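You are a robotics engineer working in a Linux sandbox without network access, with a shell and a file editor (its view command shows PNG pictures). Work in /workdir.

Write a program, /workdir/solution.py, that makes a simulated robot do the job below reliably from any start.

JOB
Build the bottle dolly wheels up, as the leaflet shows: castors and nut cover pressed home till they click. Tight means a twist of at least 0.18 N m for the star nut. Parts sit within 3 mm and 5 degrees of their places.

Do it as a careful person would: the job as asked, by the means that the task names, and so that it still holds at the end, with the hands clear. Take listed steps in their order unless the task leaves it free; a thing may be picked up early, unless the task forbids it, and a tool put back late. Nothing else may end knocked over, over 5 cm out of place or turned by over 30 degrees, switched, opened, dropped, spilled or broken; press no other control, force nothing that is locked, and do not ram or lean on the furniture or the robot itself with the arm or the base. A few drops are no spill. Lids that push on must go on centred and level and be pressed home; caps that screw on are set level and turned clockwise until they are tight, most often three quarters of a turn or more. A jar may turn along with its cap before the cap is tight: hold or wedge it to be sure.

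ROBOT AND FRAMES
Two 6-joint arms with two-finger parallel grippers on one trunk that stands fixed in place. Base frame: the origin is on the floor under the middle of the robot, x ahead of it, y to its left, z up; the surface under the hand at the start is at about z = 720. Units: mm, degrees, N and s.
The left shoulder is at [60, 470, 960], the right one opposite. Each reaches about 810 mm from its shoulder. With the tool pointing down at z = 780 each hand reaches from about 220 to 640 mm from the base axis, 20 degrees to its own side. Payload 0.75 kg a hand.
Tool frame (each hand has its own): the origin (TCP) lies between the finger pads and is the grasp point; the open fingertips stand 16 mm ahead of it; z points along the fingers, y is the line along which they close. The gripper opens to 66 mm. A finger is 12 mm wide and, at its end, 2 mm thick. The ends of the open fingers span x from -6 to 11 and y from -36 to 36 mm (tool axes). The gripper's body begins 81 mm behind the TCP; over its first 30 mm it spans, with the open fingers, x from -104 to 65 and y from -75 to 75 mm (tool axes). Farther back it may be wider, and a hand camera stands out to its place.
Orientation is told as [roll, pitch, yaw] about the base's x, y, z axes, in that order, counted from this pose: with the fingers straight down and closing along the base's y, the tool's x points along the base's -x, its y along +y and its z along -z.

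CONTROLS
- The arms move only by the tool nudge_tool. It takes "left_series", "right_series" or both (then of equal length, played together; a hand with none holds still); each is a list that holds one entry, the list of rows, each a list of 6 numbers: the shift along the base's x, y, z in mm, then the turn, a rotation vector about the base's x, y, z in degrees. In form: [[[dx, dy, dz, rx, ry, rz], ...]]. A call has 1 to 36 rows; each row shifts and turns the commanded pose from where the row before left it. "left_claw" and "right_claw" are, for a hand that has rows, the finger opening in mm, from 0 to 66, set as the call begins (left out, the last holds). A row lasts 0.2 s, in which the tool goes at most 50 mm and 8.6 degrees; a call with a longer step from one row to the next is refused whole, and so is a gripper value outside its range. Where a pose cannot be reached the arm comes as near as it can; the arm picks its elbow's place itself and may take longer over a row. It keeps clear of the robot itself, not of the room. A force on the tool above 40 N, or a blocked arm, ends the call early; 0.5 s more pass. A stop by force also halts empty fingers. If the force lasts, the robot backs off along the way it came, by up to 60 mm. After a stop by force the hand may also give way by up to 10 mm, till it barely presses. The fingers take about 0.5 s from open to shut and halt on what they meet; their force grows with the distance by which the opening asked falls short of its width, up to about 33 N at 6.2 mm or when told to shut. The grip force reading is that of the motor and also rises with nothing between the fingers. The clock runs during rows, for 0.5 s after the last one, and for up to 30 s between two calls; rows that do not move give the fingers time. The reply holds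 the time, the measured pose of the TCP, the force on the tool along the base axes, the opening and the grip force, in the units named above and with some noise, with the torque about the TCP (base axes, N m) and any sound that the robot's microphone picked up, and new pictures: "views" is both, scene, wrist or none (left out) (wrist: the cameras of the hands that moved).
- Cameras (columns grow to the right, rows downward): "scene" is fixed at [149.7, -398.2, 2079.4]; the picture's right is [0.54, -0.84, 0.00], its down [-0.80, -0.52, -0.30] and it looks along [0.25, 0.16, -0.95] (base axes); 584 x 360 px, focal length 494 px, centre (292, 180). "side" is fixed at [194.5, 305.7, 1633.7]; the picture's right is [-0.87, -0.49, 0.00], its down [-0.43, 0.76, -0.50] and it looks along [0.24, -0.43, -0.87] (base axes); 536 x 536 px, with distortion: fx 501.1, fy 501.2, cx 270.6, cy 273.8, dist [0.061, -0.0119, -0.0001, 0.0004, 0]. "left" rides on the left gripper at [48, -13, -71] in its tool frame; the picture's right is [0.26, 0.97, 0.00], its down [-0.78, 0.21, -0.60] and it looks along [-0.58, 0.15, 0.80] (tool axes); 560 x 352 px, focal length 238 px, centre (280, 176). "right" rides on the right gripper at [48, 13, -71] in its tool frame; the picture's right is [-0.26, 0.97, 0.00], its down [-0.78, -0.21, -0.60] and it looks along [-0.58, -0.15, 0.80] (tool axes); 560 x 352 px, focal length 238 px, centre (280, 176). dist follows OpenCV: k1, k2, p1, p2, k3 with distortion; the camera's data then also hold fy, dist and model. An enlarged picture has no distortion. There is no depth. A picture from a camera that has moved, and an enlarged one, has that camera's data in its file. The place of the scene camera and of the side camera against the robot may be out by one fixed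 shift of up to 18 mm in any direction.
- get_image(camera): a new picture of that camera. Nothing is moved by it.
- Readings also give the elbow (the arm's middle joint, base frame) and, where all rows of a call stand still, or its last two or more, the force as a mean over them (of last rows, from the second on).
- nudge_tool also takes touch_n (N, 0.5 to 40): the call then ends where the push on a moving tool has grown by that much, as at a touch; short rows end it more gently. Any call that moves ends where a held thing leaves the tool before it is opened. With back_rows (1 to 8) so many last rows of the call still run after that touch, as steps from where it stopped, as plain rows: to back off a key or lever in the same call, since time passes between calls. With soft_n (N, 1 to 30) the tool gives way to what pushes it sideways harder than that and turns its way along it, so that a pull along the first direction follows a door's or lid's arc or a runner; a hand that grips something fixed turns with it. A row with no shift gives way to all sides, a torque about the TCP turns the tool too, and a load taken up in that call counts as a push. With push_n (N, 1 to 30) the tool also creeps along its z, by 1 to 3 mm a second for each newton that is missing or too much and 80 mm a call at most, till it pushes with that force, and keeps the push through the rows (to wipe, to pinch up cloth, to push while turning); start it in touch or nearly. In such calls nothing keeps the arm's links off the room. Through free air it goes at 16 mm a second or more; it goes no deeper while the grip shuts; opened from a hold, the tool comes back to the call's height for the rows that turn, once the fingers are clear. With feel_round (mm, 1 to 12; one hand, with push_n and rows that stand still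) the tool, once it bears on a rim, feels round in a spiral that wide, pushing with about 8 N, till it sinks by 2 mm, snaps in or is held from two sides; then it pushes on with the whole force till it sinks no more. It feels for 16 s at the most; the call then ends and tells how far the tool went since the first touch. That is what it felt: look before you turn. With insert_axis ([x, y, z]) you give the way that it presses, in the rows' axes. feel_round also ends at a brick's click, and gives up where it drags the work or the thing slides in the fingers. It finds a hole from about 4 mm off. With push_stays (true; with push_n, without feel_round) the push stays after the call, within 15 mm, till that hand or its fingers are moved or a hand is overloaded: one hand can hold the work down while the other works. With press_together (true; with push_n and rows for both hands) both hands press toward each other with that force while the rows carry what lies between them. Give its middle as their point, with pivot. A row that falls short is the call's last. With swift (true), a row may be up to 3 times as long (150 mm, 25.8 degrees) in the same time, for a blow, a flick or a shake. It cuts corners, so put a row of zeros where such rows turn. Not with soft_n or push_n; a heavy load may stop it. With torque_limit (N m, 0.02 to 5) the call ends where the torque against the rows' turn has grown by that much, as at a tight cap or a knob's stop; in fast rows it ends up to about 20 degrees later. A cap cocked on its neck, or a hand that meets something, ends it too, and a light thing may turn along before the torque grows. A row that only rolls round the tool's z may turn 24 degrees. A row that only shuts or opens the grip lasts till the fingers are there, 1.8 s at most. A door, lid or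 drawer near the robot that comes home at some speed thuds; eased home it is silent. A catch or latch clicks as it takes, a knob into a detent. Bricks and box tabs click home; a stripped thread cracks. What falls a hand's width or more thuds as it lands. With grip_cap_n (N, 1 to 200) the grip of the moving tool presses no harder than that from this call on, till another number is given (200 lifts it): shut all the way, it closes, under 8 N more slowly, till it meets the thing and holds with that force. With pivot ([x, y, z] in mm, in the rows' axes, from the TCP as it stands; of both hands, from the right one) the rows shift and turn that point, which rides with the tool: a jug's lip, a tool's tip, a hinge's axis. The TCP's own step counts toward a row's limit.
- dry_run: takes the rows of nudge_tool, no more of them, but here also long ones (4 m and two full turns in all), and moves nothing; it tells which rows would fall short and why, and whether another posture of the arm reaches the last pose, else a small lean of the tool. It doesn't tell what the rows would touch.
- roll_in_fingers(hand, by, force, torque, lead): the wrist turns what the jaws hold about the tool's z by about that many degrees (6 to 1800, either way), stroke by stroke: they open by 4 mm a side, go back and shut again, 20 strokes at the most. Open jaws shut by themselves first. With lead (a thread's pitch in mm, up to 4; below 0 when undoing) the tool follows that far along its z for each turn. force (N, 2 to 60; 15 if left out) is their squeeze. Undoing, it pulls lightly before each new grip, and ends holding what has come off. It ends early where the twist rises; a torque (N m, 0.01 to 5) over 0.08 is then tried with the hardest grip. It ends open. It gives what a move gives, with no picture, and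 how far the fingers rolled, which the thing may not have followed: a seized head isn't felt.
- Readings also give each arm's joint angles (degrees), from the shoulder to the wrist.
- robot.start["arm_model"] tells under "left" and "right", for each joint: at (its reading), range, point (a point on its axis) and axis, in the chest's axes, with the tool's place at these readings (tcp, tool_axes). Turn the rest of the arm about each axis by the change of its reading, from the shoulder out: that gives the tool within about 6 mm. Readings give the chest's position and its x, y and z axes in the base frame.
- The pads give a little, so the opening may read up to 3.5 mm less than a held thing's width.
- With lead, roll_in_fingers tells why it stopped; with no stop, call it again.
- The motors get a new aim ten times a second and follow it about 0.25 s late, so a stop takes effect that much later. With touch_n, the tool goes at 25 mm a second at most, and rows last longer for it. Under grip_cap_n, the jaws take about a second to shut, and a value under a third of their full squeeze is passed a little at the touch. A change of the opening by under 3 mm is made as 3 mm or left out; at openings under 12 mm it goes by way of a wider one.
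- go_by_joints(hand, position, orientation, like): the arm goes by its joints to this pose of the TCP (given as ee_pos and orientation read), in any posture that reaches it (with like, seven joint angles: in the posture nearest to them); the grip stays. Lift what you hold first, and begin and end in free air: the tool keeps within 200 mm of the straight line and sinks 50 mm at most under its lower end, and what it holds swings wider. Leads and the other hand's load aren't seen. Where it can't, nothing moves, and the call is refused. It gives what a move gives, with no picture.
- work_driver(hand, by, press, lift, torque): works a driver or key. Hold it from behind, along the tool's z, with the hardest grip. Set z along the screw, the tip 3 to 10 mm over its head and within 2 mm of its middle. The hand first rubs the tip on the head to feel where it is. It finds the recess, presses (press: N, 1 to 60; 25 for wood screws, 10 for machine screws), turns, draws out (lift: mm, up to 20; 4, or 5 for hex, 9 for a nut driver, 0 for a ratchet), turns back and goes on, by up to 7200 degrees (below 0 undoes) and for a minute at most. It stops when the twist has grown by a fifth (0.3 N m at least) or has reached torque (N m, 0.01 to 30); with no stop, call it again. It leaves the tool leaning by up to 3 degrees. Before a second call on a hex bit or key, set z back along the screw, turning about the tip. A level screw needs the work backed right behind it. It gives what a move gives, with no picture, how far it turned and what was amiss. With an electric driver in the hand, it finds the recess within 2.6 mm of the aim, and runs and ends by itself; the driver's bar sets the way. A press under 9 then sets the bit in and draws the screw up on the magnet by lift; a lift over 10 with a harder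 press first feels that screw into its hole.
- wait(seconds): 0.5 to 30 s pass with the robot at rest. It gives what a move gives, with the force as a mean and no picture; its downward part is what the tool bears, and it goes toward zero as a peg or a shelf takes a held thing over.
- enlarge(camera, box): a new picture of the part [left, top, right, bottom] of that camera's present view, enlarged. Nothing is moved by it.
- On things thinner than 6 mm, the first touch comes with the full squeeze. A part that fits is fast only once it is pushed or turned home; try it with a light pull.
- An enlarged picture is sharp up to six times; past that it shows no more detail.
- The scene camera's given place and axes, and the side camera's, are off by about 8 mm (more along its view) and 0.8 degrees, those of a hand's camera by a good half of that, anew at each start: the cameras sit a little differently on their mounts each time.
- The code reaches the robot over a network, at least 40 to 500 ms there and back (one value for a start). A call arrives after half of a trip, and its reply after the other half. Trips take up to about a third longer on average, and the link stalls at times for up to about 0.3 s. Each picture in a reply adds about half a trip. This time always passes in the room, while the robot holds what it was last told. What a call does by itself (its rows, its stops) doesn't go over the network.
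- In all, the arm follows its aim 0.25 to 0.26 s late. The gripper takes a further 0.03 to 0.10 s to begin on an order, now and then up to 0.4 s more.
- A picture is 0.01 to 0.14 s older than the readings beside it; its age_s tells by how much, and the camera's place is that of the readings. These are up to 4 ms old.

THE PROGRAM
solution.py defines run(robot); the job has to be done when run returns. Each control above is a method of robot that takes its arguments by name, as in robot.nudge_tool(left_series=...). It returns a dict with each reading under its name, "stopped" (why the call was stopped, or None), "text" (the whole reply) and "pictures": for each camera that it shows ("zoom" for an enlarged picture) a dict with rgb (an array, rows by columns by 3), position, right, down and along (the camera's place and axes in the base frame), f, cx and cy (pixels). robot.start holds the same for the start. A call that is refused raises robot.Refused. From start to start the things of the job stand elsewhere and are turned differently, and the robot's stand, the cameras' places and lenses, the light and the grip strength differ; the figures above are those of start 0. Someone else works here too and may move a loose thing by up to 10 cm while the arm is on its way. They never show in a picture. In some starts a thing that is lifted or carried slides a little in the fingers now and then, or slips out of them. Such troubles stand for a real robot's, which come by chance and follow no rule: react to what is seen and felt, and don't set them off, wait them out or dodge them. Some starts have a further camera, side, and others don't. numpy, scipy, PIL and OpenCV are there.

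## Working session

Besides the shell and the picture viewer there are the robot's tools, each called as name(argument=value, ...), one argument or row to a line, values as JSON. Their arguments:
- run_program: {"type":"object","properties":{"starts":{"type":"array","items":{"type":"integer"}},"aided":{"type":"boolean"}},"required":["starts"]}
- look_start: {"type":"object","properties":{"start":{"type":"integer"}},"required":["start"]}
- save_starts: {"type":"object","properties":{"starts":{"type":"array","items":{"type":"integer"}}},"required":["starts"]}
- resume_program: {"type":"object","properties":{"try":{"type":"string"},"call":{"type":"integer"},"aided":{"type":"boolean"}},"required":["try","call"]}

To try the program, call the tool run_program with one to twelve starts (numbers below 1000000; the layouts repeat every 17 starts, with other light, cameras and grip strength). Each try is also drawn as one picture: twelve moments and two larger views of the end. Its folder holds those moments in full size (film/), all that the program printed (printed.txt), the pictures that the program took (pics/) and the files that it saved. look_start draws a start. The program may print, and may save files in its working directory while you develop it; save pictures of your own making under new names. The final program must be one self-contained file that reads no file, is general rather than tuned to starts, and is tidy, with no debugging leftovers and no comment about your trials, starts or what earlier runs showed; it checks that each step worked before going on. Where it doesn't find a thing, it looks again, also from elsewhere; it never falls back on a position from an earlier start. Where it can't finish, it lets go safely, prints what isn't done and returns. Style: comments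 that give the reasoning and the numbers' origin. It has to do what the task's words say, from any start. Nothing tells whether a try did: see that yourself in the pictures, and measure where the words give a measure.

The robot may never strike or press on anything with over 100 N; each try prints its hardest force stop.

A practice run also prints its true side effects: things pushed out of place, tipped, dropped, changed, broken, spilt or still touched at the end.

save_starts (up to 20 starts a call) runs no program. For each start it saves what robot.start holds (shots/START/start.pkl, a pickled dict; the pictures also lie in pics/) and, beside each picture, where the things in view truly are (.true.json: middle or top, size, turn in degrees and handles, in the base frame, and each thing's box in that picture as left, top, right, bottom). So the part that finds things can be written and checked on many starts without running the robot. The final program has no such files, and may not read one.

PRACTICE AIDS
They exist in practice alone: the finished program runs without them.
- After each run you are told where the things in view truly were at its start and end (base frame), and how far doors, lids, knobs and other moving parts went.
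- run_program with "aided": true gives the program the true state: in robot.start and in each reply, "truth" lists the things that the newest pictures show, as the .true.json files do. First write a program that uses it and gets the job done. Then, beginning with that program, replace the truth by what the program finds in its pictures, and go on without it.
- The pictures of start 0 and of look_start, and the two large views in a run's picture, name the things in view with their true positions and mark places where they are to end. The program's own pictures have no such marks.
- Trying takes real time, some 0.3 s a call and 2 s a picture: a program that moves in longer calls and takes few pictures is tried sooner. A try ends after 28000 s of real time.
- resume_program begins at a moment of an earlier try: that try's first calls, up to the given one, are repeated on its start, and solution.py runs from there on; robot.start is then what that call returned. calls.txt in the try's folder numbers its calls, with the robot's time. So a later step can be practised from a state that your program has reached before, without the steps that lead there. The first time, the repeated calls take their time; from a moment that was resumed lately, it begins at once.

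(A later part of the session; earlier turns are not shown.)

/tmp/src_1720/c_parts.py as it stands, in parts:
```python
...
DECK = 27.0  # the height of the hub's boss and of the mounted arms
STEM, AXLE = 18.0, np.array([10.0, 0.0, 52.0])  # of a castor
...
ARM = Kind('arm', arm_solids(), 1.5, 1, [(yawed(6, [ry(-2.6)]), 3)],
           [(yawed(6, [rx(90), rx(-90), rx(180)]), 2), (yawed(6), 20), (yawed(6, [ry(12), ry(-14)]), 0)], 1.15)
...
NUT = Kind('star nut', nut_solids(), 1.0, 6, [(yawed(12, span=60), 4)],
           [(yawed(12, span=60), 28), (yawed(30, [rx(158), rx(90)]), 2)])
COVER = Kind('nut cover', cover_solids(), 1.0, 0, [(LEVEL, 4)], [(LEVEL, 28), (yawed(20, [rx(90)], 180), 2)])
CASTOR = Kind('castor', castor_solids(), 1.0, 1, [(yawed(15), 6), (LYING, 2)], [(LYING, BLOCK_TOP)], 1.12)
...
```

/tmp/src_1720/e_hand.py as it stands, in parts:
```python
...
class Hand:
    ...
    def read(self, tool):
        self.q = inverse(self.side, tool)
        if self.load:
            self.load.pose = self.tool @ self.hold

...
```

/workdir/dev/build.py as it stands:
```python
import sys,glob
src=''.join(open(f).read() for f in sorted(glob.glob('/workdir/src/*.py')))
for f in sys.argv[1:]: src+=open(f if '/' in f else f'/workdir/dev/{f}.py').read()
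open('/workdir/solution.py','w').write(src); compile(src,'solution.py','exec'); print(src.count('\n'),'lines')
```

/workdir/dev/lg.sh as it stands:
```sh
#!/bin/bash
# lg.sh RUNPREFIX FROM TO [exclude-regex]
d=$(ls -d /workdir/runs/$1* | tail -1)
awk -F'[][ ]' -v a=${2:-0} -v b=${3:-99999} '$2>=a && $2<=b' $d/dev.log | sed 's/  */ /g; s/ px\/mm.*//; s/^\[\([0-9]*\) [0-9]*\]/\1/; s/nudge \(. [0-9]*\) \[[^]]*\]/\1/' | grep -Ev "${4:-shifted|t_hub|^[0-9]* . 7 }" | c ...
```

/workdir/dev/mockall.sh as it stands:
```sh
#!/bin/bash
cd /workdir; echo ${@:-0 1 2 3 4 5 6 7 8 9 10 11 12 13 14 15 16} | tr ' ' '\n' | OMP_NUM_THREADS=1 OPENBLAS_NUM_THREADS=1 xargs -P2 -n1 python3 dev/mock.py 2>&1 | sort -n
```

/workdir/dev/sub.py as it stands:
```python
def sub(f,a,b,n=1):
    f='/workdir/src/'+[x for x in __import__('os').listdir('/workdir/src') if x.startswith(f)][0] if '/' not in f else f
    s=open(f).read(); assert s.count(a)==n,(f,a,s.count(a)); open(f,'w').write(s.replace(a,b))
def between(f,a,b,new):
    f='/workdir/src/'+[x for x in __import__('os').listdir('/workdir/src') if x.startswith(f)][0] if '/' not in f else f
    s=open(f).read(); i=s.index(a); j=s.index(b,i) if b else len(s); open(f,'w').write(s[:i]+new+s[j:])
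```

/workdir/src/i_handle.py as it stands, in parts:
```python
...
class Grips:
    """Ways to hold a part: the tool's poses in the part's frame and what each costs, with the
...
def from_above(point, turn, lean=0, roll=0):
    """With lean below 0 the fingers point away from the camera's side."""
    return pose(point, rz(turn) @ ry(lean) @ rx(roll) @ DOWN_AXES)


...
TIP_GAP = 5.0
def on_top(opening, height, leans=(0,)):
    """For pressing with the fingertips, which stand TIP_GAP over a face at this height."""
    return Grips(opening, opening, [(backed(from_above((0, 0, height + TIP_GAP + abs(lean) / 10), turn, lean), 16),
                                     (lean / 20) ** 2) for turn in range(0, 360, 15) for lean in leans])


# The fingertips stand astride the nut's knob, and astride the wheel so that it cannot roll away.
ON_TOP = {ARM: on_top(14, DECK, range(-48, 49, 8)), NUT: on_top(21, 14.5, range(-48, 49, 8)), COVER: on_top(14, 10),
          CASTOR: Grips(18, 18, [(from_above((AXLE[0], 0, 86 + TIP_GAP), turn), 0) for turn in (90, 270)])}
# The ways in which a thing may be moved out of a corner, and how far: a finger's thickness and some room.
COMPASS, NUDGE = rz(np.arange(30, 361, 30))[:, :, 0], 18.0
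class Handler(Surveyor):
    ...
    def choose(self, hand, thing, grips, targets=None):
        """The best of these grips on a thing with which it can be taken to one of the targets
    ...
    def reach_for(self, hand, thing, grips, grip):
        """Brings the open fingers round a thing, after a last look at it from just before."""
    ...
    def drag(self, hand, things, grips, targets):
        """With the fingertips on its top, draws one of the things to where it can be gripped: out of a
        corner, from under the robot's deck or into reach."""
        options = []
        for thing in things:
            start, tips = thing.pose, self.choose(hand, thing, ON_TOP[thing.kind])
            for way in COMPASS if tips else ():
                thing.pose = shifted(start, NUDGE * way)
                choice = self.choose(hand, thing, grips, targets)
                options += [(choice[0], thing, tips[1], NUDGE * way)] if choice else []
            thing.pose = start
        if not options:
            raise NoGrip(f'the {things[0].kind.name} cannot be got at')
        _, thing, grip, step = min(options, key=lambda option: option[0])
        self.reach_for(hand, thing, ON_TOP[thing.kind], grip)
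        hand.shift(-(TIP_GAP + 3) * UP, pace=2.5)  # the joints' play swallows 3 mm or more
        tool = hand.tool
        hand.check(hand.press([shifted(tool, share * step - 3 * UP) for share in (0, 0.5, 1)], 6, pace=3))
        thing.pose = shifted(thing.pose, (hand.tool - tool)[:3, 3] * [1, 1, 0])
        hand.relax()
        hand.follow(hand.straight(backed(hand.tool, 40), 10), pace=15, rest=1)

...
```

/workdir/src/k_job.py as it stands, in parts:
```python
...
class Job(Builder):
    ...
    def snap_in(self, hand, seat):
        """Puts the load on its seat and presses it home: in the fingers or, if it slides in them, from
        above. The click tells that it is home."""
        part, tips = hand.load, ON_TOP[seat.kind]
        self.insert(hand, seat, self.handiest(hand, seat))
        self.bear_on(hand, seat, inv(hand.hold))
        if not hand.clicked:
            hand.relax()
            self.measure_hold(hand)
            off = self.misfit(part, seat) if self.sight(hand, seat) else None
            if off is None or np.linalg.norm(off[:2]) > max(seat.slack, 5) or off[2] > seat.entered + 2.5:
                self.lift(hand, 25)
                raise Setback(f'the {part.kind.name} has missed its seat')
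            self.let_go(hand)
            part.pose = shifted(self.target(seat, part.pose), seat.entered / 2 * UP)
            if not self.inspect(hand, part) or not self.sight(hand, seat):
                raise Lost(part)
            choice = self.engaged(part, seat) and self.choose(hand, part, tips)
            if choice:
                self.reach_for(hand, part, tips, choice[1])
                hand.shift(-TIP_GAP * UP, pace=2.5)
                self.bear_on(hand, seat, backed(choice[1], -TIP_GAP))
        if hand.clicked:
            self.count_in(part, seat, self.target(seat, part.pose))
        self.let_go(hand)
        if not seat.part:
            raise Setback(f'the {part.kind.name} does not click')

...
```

```bash
cd /workdir; grep RESULT runs/065_*/dev.log | grep moved | cut -c1-220; W=200 dev/lg.sh 065_start12 50 68 | grep -v 'TEXT stops' | tail -42
```

```text
runs/065_start1/dev.log:[70 119] RESULT moved star nut [ 251. -438.  736.] [7.3 1.  0.8] [6.9 0.7 0.6] tilt 2
runs/065_start1/dev.log:[84 149] RESULT moved nut cover [ 322. -433.  730.] [ 8.4  0.6 -1.1] [ 8.2  1.2 -1. ] tilt 2
runs/065_start11/dev.log:[65 108] RESULT moved star nut [ 359. -407.  736.] [ 6.2  7.3 -0.7] [ 6.   6.5 -0. ] tilt 1
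runs/065_start11/dev.log:[79 139] RESULT moved nut cover [ 430. -407.  729.] [-3.2 -7.1 -1.3] [-1.6 -6.7  0. ] tilt 2
runs/065_start12/dev.log:[64 108] RESULT moved star nut [ 201. -451.  738.] [14.7  1.2  0.2] [14.7  1.7 -0. ] tilt 1
runs/065_start13/dev.log:[63 129] RESULT moved star nut [ 280. -390.  736.] [ 6.1  1.3 -0. ] [5.9 1.8 0.3] tilt 2
runs/065_start13/dev.log:[77 156] RESULT moved nut cover [ 376. -418.  729.] [-6.   5.   0.2] [-6.2  4.9  0.4] tilt 1
runs/065_start3/dev.log:[70 112] RESULT moved star nut [ 290. -405.  737.] [8.3 1.  0. ] [8.1 1.5 0.2] tilt 1
runs/065_start3/dev.log:[84 140] RESULT moved nut cover [ 361. -406.  730.] [11.3 -2.6  1. ] [11.4 -2.4 -0.1] tilt 3
runs/065_start6/dev.log:[59 96] RESULT moved star nut [ 234. -412.  737.] [8.5 1.4 0.3] [7.8 1.2 0.3] tilt 1
runs/065_start6/dev.log:[73 129] RESULT moved nut cover [ 305. -413.  730.] [12.1  7.   0. ] [30.5  0.6 -0. ] tilt 1
50 r 10 {'right_claw': 66.0} -> [231.2, -469.6, 800.2] F [0.2, 0.1, 2.4] M [0.02, 0.05, 0.09] w 65.9 
51 fit#27 nut e0.72 w0.69 c0.95 s1.00 [ 200.7 -451. 738.4] yaw 59.3 tilt 1.2
52 fit#28 tray e0.65 w0.58 c0.85 s0.17 [ 313.6 -390.6 732.7] yaw 0.1 tilt 0.0
52 fit#29 plate e0.00 w0.00 c0.00 s0.00 [0. 0. 7.5] yaw 0.0 tilt 0.0
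52 fit#30 cover e0.81 w0.65 c1.00 s0.44 [ 277. -426. 731.5] yaw -0.5 tilt 0.7
52 > drag right
53 r 4 {'right_claw': 21.0} -> [226.8, -459.4, 813.1] F [2.1, -0.8, -3.3] M [-0.01, -0.07, -0.07] w 20.9 
54 fit#31 nut e0.75 w0.72 c0.92 s0.98 [ 200.6 -451. 738.5] yaw 59.9 tilt 1.1
55 r 9 -> [202.4, -457.6, 769.2] F [1.0, -0.5, 1.7] M [-0.02, 0.05, -0.02] w 20.9 
56 r 8 -> [205.6, -458.9, 769.7] F [3.0, 0.0, 2.3] M [0.01, 0.05, 0.05] w 20.9 
56 lined up [-4.04 0.01 -6.11 0.3 -0.41 0.13] step [-2.99 0.12 -6.58]
57 r 2 -> [203.4, -459.2, 763.1] F [1.5, 0.8, 2.0] M [0.04, 0.04, -0.02] w 20.9 
58 r 5 -> [201.8, -459.2, 756.2] F [1.7, 0.9, 23.8] M [-0.2, 0.07, -0.02] w 20.9 
59 r 13 -> [216.7, -458.3, 756.2] F [-8.3, -1.5, 16.8] M [-0.05, -0.79, 0.1] w 20.5 
60 r 2 -> [216.9, -457.5, 757.2] F [-1.7, -0.4, 2.4] M [0.0, -0.7, 0.14] w 20.9 
61 r 6 -> [237.0, -457.5, 793.6] F [-0.7, -0.2, -2.4] M [0.05, -0.06, 0.0] w 20.9 
62 r 3 {'right_claw': 66.0} -> [253.1, -457.8, 805.8] F [-0.2, 0.2, -2.9] M [0.0, -0.06, -0.06] w 65.9 
63 fit#32 nut e0.70 w0.68 c0.94 s1.00 [ 215.4 -449.3 738.4] yaw 59.7 tilt 1.1
64 fit#33 tray e0.56 w0.48 c0.82 s0.18 [ 313.2 -391. 732.2] yaw 0.9 tilt 0.1
64 fit#34 plate e0.00 w0.00 c0.00 s0.00 [0. 0. 7.5] yaw 0.0 tilt 0.0
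64 fit#35 cover e0.78 w0.74 c1.00 s1.00 [ 277.2 -425.6 732.3] yaw -0.4 tilt 2.0
64 RESULT moved star nut [ 201. -451. 738.] [14.7 1.2 0.2] [14.7 1.7 -0. ] tilt 1
64 RESULT nut ok
65 r 4 {'right_claw': 66.0} -> [302.0, -431.8, 798.9] F [-1.7, -0.7, 0.7] M [0.03, 0.06, 0.03] w 65.9 
66 fit#36 cover e0.14 w0.08 c0.22 s1.00 [ 274.4 -429.9 726.1] yaw -0.9 tilt 1.9
66 fit#37 cover e0.70 w0.59 c0.99 s0.95 [ 262.2 -451.7 733.1] yaw 20.4 tilt 1.4
67 fit#38 tray e0.72 w0.56 c0.96 s0.16 [ 311.3 -389.8 735.3] yaw 0.1 tilt 0.0
67 fit#39 plate e0.00 w0.00 c0.00 s0.00 [0. 0. 7.5] yaw 0.0 tilt 0.0
67 fit#40 nut e0.00 w0.00 c0.00 s0.00 [ 0. 0. 10.5] yaw 0.0 tilt 0.0
67 fit#41 castor e0.66 w0.58 c0.80 s0.64 [ 354.5 -451.9 766. ] yaw 0.1 tilt 1.0
67 > drag right
67 SETBACK the nut cover cannot be got at
67 RESULT cover FAIL the nut cover cannot be got at
67 > withdraw left
67 > withdraw right
68 r 9 -> [265.4, -634.7, 1061.1] F [1.4, -0.6, -1.7] M [-0.02, -0.08, -0.06] w 65.9 
68 > withdraw right
68 > withdraw left
```

```bash
cd /workdir; W=200 dev/lg.sh 065_start6 60 74 | grep -v 'TEXT stops' | tail -32; python3 - <<'E'
exec(open('/workdir/dev/sub.py').read())
sub('i','''# The fingertips stand astride the nut's knob, and astride the wheel so that it cannot roll away.
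ON_TOP = {ARM: on_top(14, DECK, range(-48, 49, 8)), NUT: on_top(21, 14.5, range(-48, 49, 8)), COVER: on_top(14, 10),
          CASTOR: Grips(18, 18, [(from_above((AXLE[0], 0, 86 + TIP_GAP), turn), 0) for turn in (90, 270)])}
''','''# The fingertips stand astride the wheel, so that it cannot roll away, and astride the nut's knob.
TO_PRESS = {COVER: on_top(14, 10),
            CASTOR: Grips(18, 18, [(from_above((AXLE[0], 0, 86 + TIP_GAP), turn), 0) for turn in (90, 270)])}
TO_DRAG = {kind: on_top(opening, height, range(-48, 49, 8))
           for kind, opening, height in ((ARM, 14, DECK), (NUT, 21, 14.5), (COVER, 14, 10))}
''')
sub('i','self.choose(hand, thing, ON_TOP[thing.kind])','self.choose(hand, thing, TO_DRAG[thing.kind])')
sub('i','self.reach_for(hand, thing, ON_TOP[thing.kind], grip)','self.reach_for(hand, thing, TO_DRAG[thing.kind], grip)')
sub('k','hand.load, ON_TOP[seat.kind]','hand.load, TO_PRESS[seat.kind]')
E
grep -n ON_TOP src/*.py dev/mock.py dev/hooks.py dev/mix.py; (time dev/mockall.sh) > /tmp/mock_1810.txt 2>&1; cut -c1-230 /tmp/mock_1810.txt
```

```text
60 r 6 {'right_claw': 66.0} -> [332.5, -415.9, 795.6] F [-3.3, -1.3, 2.2] M [0.01, -0.04, 0.04] w 65.5 
61 fit#31 cover e0.75 w0.70 c0.99 s0.90 [ 304.6 -412.8 729.9] yaw -3.3 tilt 0.7
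62 fit#32 tray e0.86 w0.80 c0.97 s0.21 [ 345.6 -352.7 732.6] yaw 0.0 tilt 0.0
62 fit#33 plate e0.00 w0.00 c0.00 s0.00 [0. 0. 7.5] yaw 0.0 tilt 0.0
62 fit#34 nut e0.71 w0.64 c0.72 s0.35 [ 242.1 -411.4 739.1] yaw 2.5 tilt 2.2
62 > drag right
63 r 5 {'right_claw': 14.0} -> [310.3, -409.8, 809.8] F [2.9, 0.4, -2.5] M [-0.01, 0.08, -0.11] w 13.9 
64 fit#35 cover e0.78 w0.76 c0.99 s0.83 [ 304.5 -412.7 729.9] yaw -6.0 tilt 1.2
65 r 9 -> [310.2, -409.6, 757.8] F [0.4, -0.1, 2.0] M [0.0, 0.07, 0.04] w 13.9 
65 lined up [-0.5 -1.02 -3.33 0.09 -0.14 -0.27] step [-0.06 -0.06 -3.36]
66 r 2 -> [309.9, -409.9, 753.6] F [-0.2, -0.1, 3.1] M [-0.01, 0.07, 0.03] w 13.9 
67 r 5 -> [309.5, -409.9, 745.4] F [-0.3, 0.6, 2.1] M [0.0, 0.06, 0.03] w 13.9 
68 r 12 -> [321.6, -402.9, 740.9] F [-3.0, -1.6, 0.8] M [0.02, -0.07, 0.09] w 13.9 
69 r 2 -> [321.5, -402.9, 740.9] F [-0.6, -0.9, 0.6] M [0.0, 0.02, 0.0] w 13.9 
70 r 6 -> [322.3, -401.9, 781.5] F [-0.7, 0.1, -3.1] M [0.01, -0.08, -0.01] w 13.9 
71 r 6 {'right_claw': 66.0} -> [342.1, -415.4, 794.9] F [-2.8, -0.7, 0.3] M [0.01, -0.09, 0.05] w 66.0 
72 fit#36 cover e0.11 w0.04 c0.13 s1.00 [ 310.3 -403.3 731.2] yaw -0.7 tilt 1.3
72 fit#37 cover e0.75 w0.72 c0.98 s0.85 [ 335.1 -412.2 729.9] yaw 17.0 tilt 1.3
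73 fit#38 tray e0.93 w0.89 c0.98 s0.28 [ 345.5 -352.8 732.6] yaw 0.0 tilt 0.0
73 fit#39 nut e0.66 w0.61 c0.70 s0.39 [ 242.9 -410.9 740.4] yaw 2.1 tilt 1.8
73 fit#40 castor e0.77 w0.75 c0.99 s0.27 [ 389. -351.7 762.1] yaw 0.2 tilt 0.2
73 RESULT moved nut cover [ 305. -413. 730.] [12.1 7. 0. ] [30.5 0.6 -0. ] tilt 1
73 RESULT cover ok
73 > withdraw right
74 r 9 -> [262.1, -640.3, 1058.3] F [-0.4, 1.3, -2.2] M [0.03, -0.06, -0.13] w 66.0 
74 > withdraw left
0 336 calls 37s: a1 sw a2 sw a3 sw a4 sw !left nogrip arm BN move left a5 P N C c1 c2 sw c3 sw HO c4 sw HO c5 
1 288 calls 33s: a1 a2 a3 a4 a5 P N C c1 sw c2 sw c3 HO c4 move right sw HO c5 
2 279 calls 39s: a1 a2 a3 a4 a5 P N C c1 c2 sw c3 HO c4 move right HO sw c5 
3 309 calls 42s: a1 a2 a3 a4 a5 P N C c1 HO c2 sw HO c3 sw HO c4 sw sw HO c5 
4 288 calls 36s: a1 a2 a3 a4 a5 P N C c1 c2 HO c3 sw HO c4 move right sw HO c5 
5 264 calls 33s: a1 a2 sw a3 a4 a5 P N C c1 c2 sw c3 sw c4 HO c5 
6 300 calls 32s: a1 a2 sw a3 a4 !left nogrip arm BN move left a5 P N C c1 sw c2 c3 HO c4 move right sw HO c5 
7 264 calls 34s: a1 a2 a3 a4 a5 P N C c1 c2 sw c3 sw c4 sw HO c5 
8 254 calls 30s: a1 a2 a3 a4 a5 P N C c1 sw c2 c3 sw c4 sw c5 
9 300 calls 38s: a1 !left nogrip arm BN move left a2 sw !left nogrip arm BN move left a3 !left nogrip arm BN move left a4 a5 P N C c1 c2 c3 sw c4 sw HO c5 
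10 359 calls 41s: a1 sw a2 sw a3 sw !left nogrip arm BN move left a4 sw !left nogrip arm BN move left a5 P N C c1 c2 sw HO c3 sw HO c4 sw HO c5 
11 279 calls 34s: a1 a2 a3 a4 !left nogrip arm BN move left a5 P N C c1 c2 sw c3 sw c4 move right HO c5 
12 298 calls 34s: a1 a2 a3 a4 !left nogrip arm BN move left a5 P N C c1 c2 sw c3 sw HO c4 sw sw HO c5 
13 304 calls 42s: a1 a2 a3 a4 a5 P N drag right !right nogrip nut cover C c1 sw c2 HO c3 sw HO c4 sw sw HO c5 
14 254 calls 30s: a1 a2 a3 a4 a5 P N C c1 c2 sw c3 sw c4 sw c5 
15 320 calls 32s: move right a1 sw a2 sw a3 sw a4 sw !left nogrip arm BN move left a5 P N C c1 c2 c3 c4 sw HO c5 
16 331 calls 37s: a1 sw a2 sw a3 sw a4 sw !left nogrip arm BN move left a5 P N C c1 c2 c3 sw HO c4 move right sw HO c5 

real	5m23.249s
user	10m2.606s
sys	0m6.700s
```

```bash
cd /workdir; cat dev/mix.py | head -40; (time (OMP_NUM_THREADS=1 OPENBLAS_NUM_THREADS=1 python3 dev/mix.py 4 14 17 53 & OMP_NUM_THREADS=1 OPENBLAS_NUM_THREADS=1 python3 dev/mix.py 80 82 83 85; wait)) 2>&1 | cut -c1-330
```

```text
# synthetic layouts: furniture of one layout (shifted), rack contents of another
LIB=True
exec(open('/workdir/dev/mock.py').read())
def mixed(seed):
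    g=np.random.default_rng(seed); A,B,C=g.integers(17,size=3)
    a,_=world(int(A)); c,_=world(int(C)); b,m=world(int(B))
    for s in('left','right'):
        h,k=getattr(b,s),getattr(c,s); h.offsets,h.base,h.mount=k.offsets,k.base,k.mount
    RA,RB=a.all(RACK)[0].pose,b.all(RACK)[0].pose
    d=np.array([np.clip(g.uniform(-25,25),300-RB[0,3],520-RB[0,3]),np.clip(g.uniform(-30,30),-455-RB[1,3],-265-RB[1,3]),0])
    R=shifted(RB,d)@pose(axes=rz(g.uniform(-3,3)))
    mine=(RACK,PLATE,NUT,COVER,CASTOR)
    b.things=[t for t in b.things if t.kind not in mine]
    T=b.all(TRAY)[0]; Wt=turned(pose(d+[*g.uniform(-12,12,2),0]),[0,0,g.uniform(-8,8)],T.pose[:3,3])
    for t in b.things:
        t.pose=Wt@t.pose if t.kind is not HUB else shifted(t.pose,d)@pose(axes=rz(g.uniform(0,72)))
    b.first_x+=d[0]
    for t in a.things:
        if t.kind in mine:
            t.pose=R@inv(RA)@t.pose
            if t.kind is CASTOR and t.tilt>30: t.pose=turned(t.pose,[0,0,g.uniform(-20,20)],t.centre)
            b.things.append(t)
    for t in b.things: t.source=t.pose
    b.wall=None; b.place_wall()
    b.info='A%d B%d rack %s nut %s'%(A,B,R[:2,3].round().astype(int),b.all(NUT)[0].centre[:2].round().astype(int))
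    return b,m
def persist(self,step,*a):
    fails=0
    for k in range(8):
        try:
            if fails==2: fails=0; self.withdraw(self.left if self.left.load else self.right)
            return step(*a)
        except Setback as e:
            L('SETBACK',e); fails=fails+1 if self.left.load or self.right.load else 0
            if k==7: raise
def play(b):
    persist(b,b.site_hub)
    for kind,count in PARTS.items():
        for k in range(count): L('STEP',kind.name,k+1); persist(b,b.add,kind,k+1)
if __name__=='__main__' and not globals().get('LIB2'):
80 A15 B12 rack [ 300 -383] nut [ 196 -444] 322 29s: move right a1 a2 a3 a4 BN a5 BN drag left BN P N C c1 c2 sw c3 sw c4 sw c5 sw HO 
4 A12 B16 rack [ 520 -400] nut [ 407 -462] 367 36s:  a2 sw a3 sw a4 sw BN a5 sw BN P N C c1 c2 c3 c4 sw HO c5 SETBACK no ccan be gripped as it lies SETBACK no ccan be gripped as it lies move right sw HO 
82 A12 B16 rack [ 486 -346] nut [ 371 -406] 305 36s: move right a1 a2 a3 sw a4 a5 BN P N C c1 c2 c3 c4 HO c5 SETBACK no ccan be gripped as it lies SETBACK no ccan be gripped as it lies move right sw HO 
14 A2 B14 rack [ 467 -265] nut [ 340 -326] 301 39s:  gripped as it lies SETBACK no ccan be gripped as it lies SETBACK no ccan be gripped as it lies SETBACK no ccan be gripped as it lies move right sw HO 
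83 A12 B5 rack [ 399 -314] nut [ 277 -357] 268 35s: a1 a2 a3 a4 a5 P N C c1 c2 c3 c4 HO c5 SETBACK no ccan be gripped as it lies SETBACK no ccan be gripped as it lies move right sw HO 
17 A12 B14 rack [ 460 -280] nut [ 344 -338] 278 33s: a1 a2 a3 a4 a5 P N C c1 c2 c3 sw c4 HO c5 SETBACK no ccan be gripped as it lies SETBACK no ccan be gripped as it lies move right sw HO 
85 A12 B0 rack [ 510 -410] nut [ 399 -476] 362 37s:  sw a3 sw a4 sw BN a5 sw BN P N C c1 c2 c3 sw c4 sw HO c5 SETBACK no ccan be gripped as it lies SETBACK no ccan be gripped as it lies move right sw HO 
53 A12 B0 rack [ 504 -383] nut [ 387 -439] 336 34s: a1 a2 sw a3 sw a4 sw a5 sw BN P N C c1 c2 c3 sw c4 HO c5 SETBACK no ccan be gripped as it lies SETBACK no ccan be gripped as it lies move right sw HO 

real	2m23.879s
user	4m35.869s
sys	0m2.446s
```

```bash
cd /workdir; rm -rf /tmp/src_1815; cp -r src /tmp/src_1815; python3 dev/build.py; awk 'length>120' solution.py | wc -l; grep -n 'open(\|L(\|Spy\|pickle\|print(' solution.py; python3 -m pyflakes solution.py 2>&1 | head; sed -n 1,40p solution.py
```

```text
2591 lines
0
2583:        print('Cannot finish:', trouble)
2588:            print(f'The {hand.side} hand stays where it is:', setback)
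2591:    print('Not fitted: ' + ', '.join(missing) if missing else 'The dolly is built.')
python3.13: No module named pyflakes
"""Builds the bottle dolly wheels up, in the leaflet's order: hub, five arms, clamp plate, star nut,
nut cover, five castors.

The parts are found by fitting models of them to the pictures. The arms are soft and read some
degrees wrong, so each is first calibrated on the hub, and each part is brought to its seat by
looks from the hand that holds it. A step counts only when it is seen, felt or heard to have
worked: a look for the arms and the plate, the torque for the nut, the click for the cover and the
castors. Otherwise whatever was dropped or moved is found again, and the step is repeated.
"""

import copy
import functools
import itertools
import re

import cv2
import numpy as np
from scipy.optimize import least_squares
from scipy.spatial import ConvexHull, cKDTree
from scipy.spatial.transform import Rotation

# ---------------------------------------------------------------------------------------------
# Geometry. Poses are 4 x 4 matrices, lengths mm, angles degrees.
# ---------------------------------------------------------------------------------------------

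UP = np.array([0.0, 0.0, 1.0])
DOWN_AXES = np.diag([-1.0, 1.0, -1.0])  # the tool's axes at orientation [0, 0, 0]


def unit(v):
    v = np.asarray(v, float)
    return v / np.maximum(np.linalg.norm(v, axis=-1, keepdims=True), 1e-12)


def rot(vector):
    return Rotation.from_rotvec(np.asarray(vector, float), degrees=True).as_matrix()


def rotvec(matrix):
    return Rotation.from_matrix(matrix).as_rotvec(degrees=True)
```

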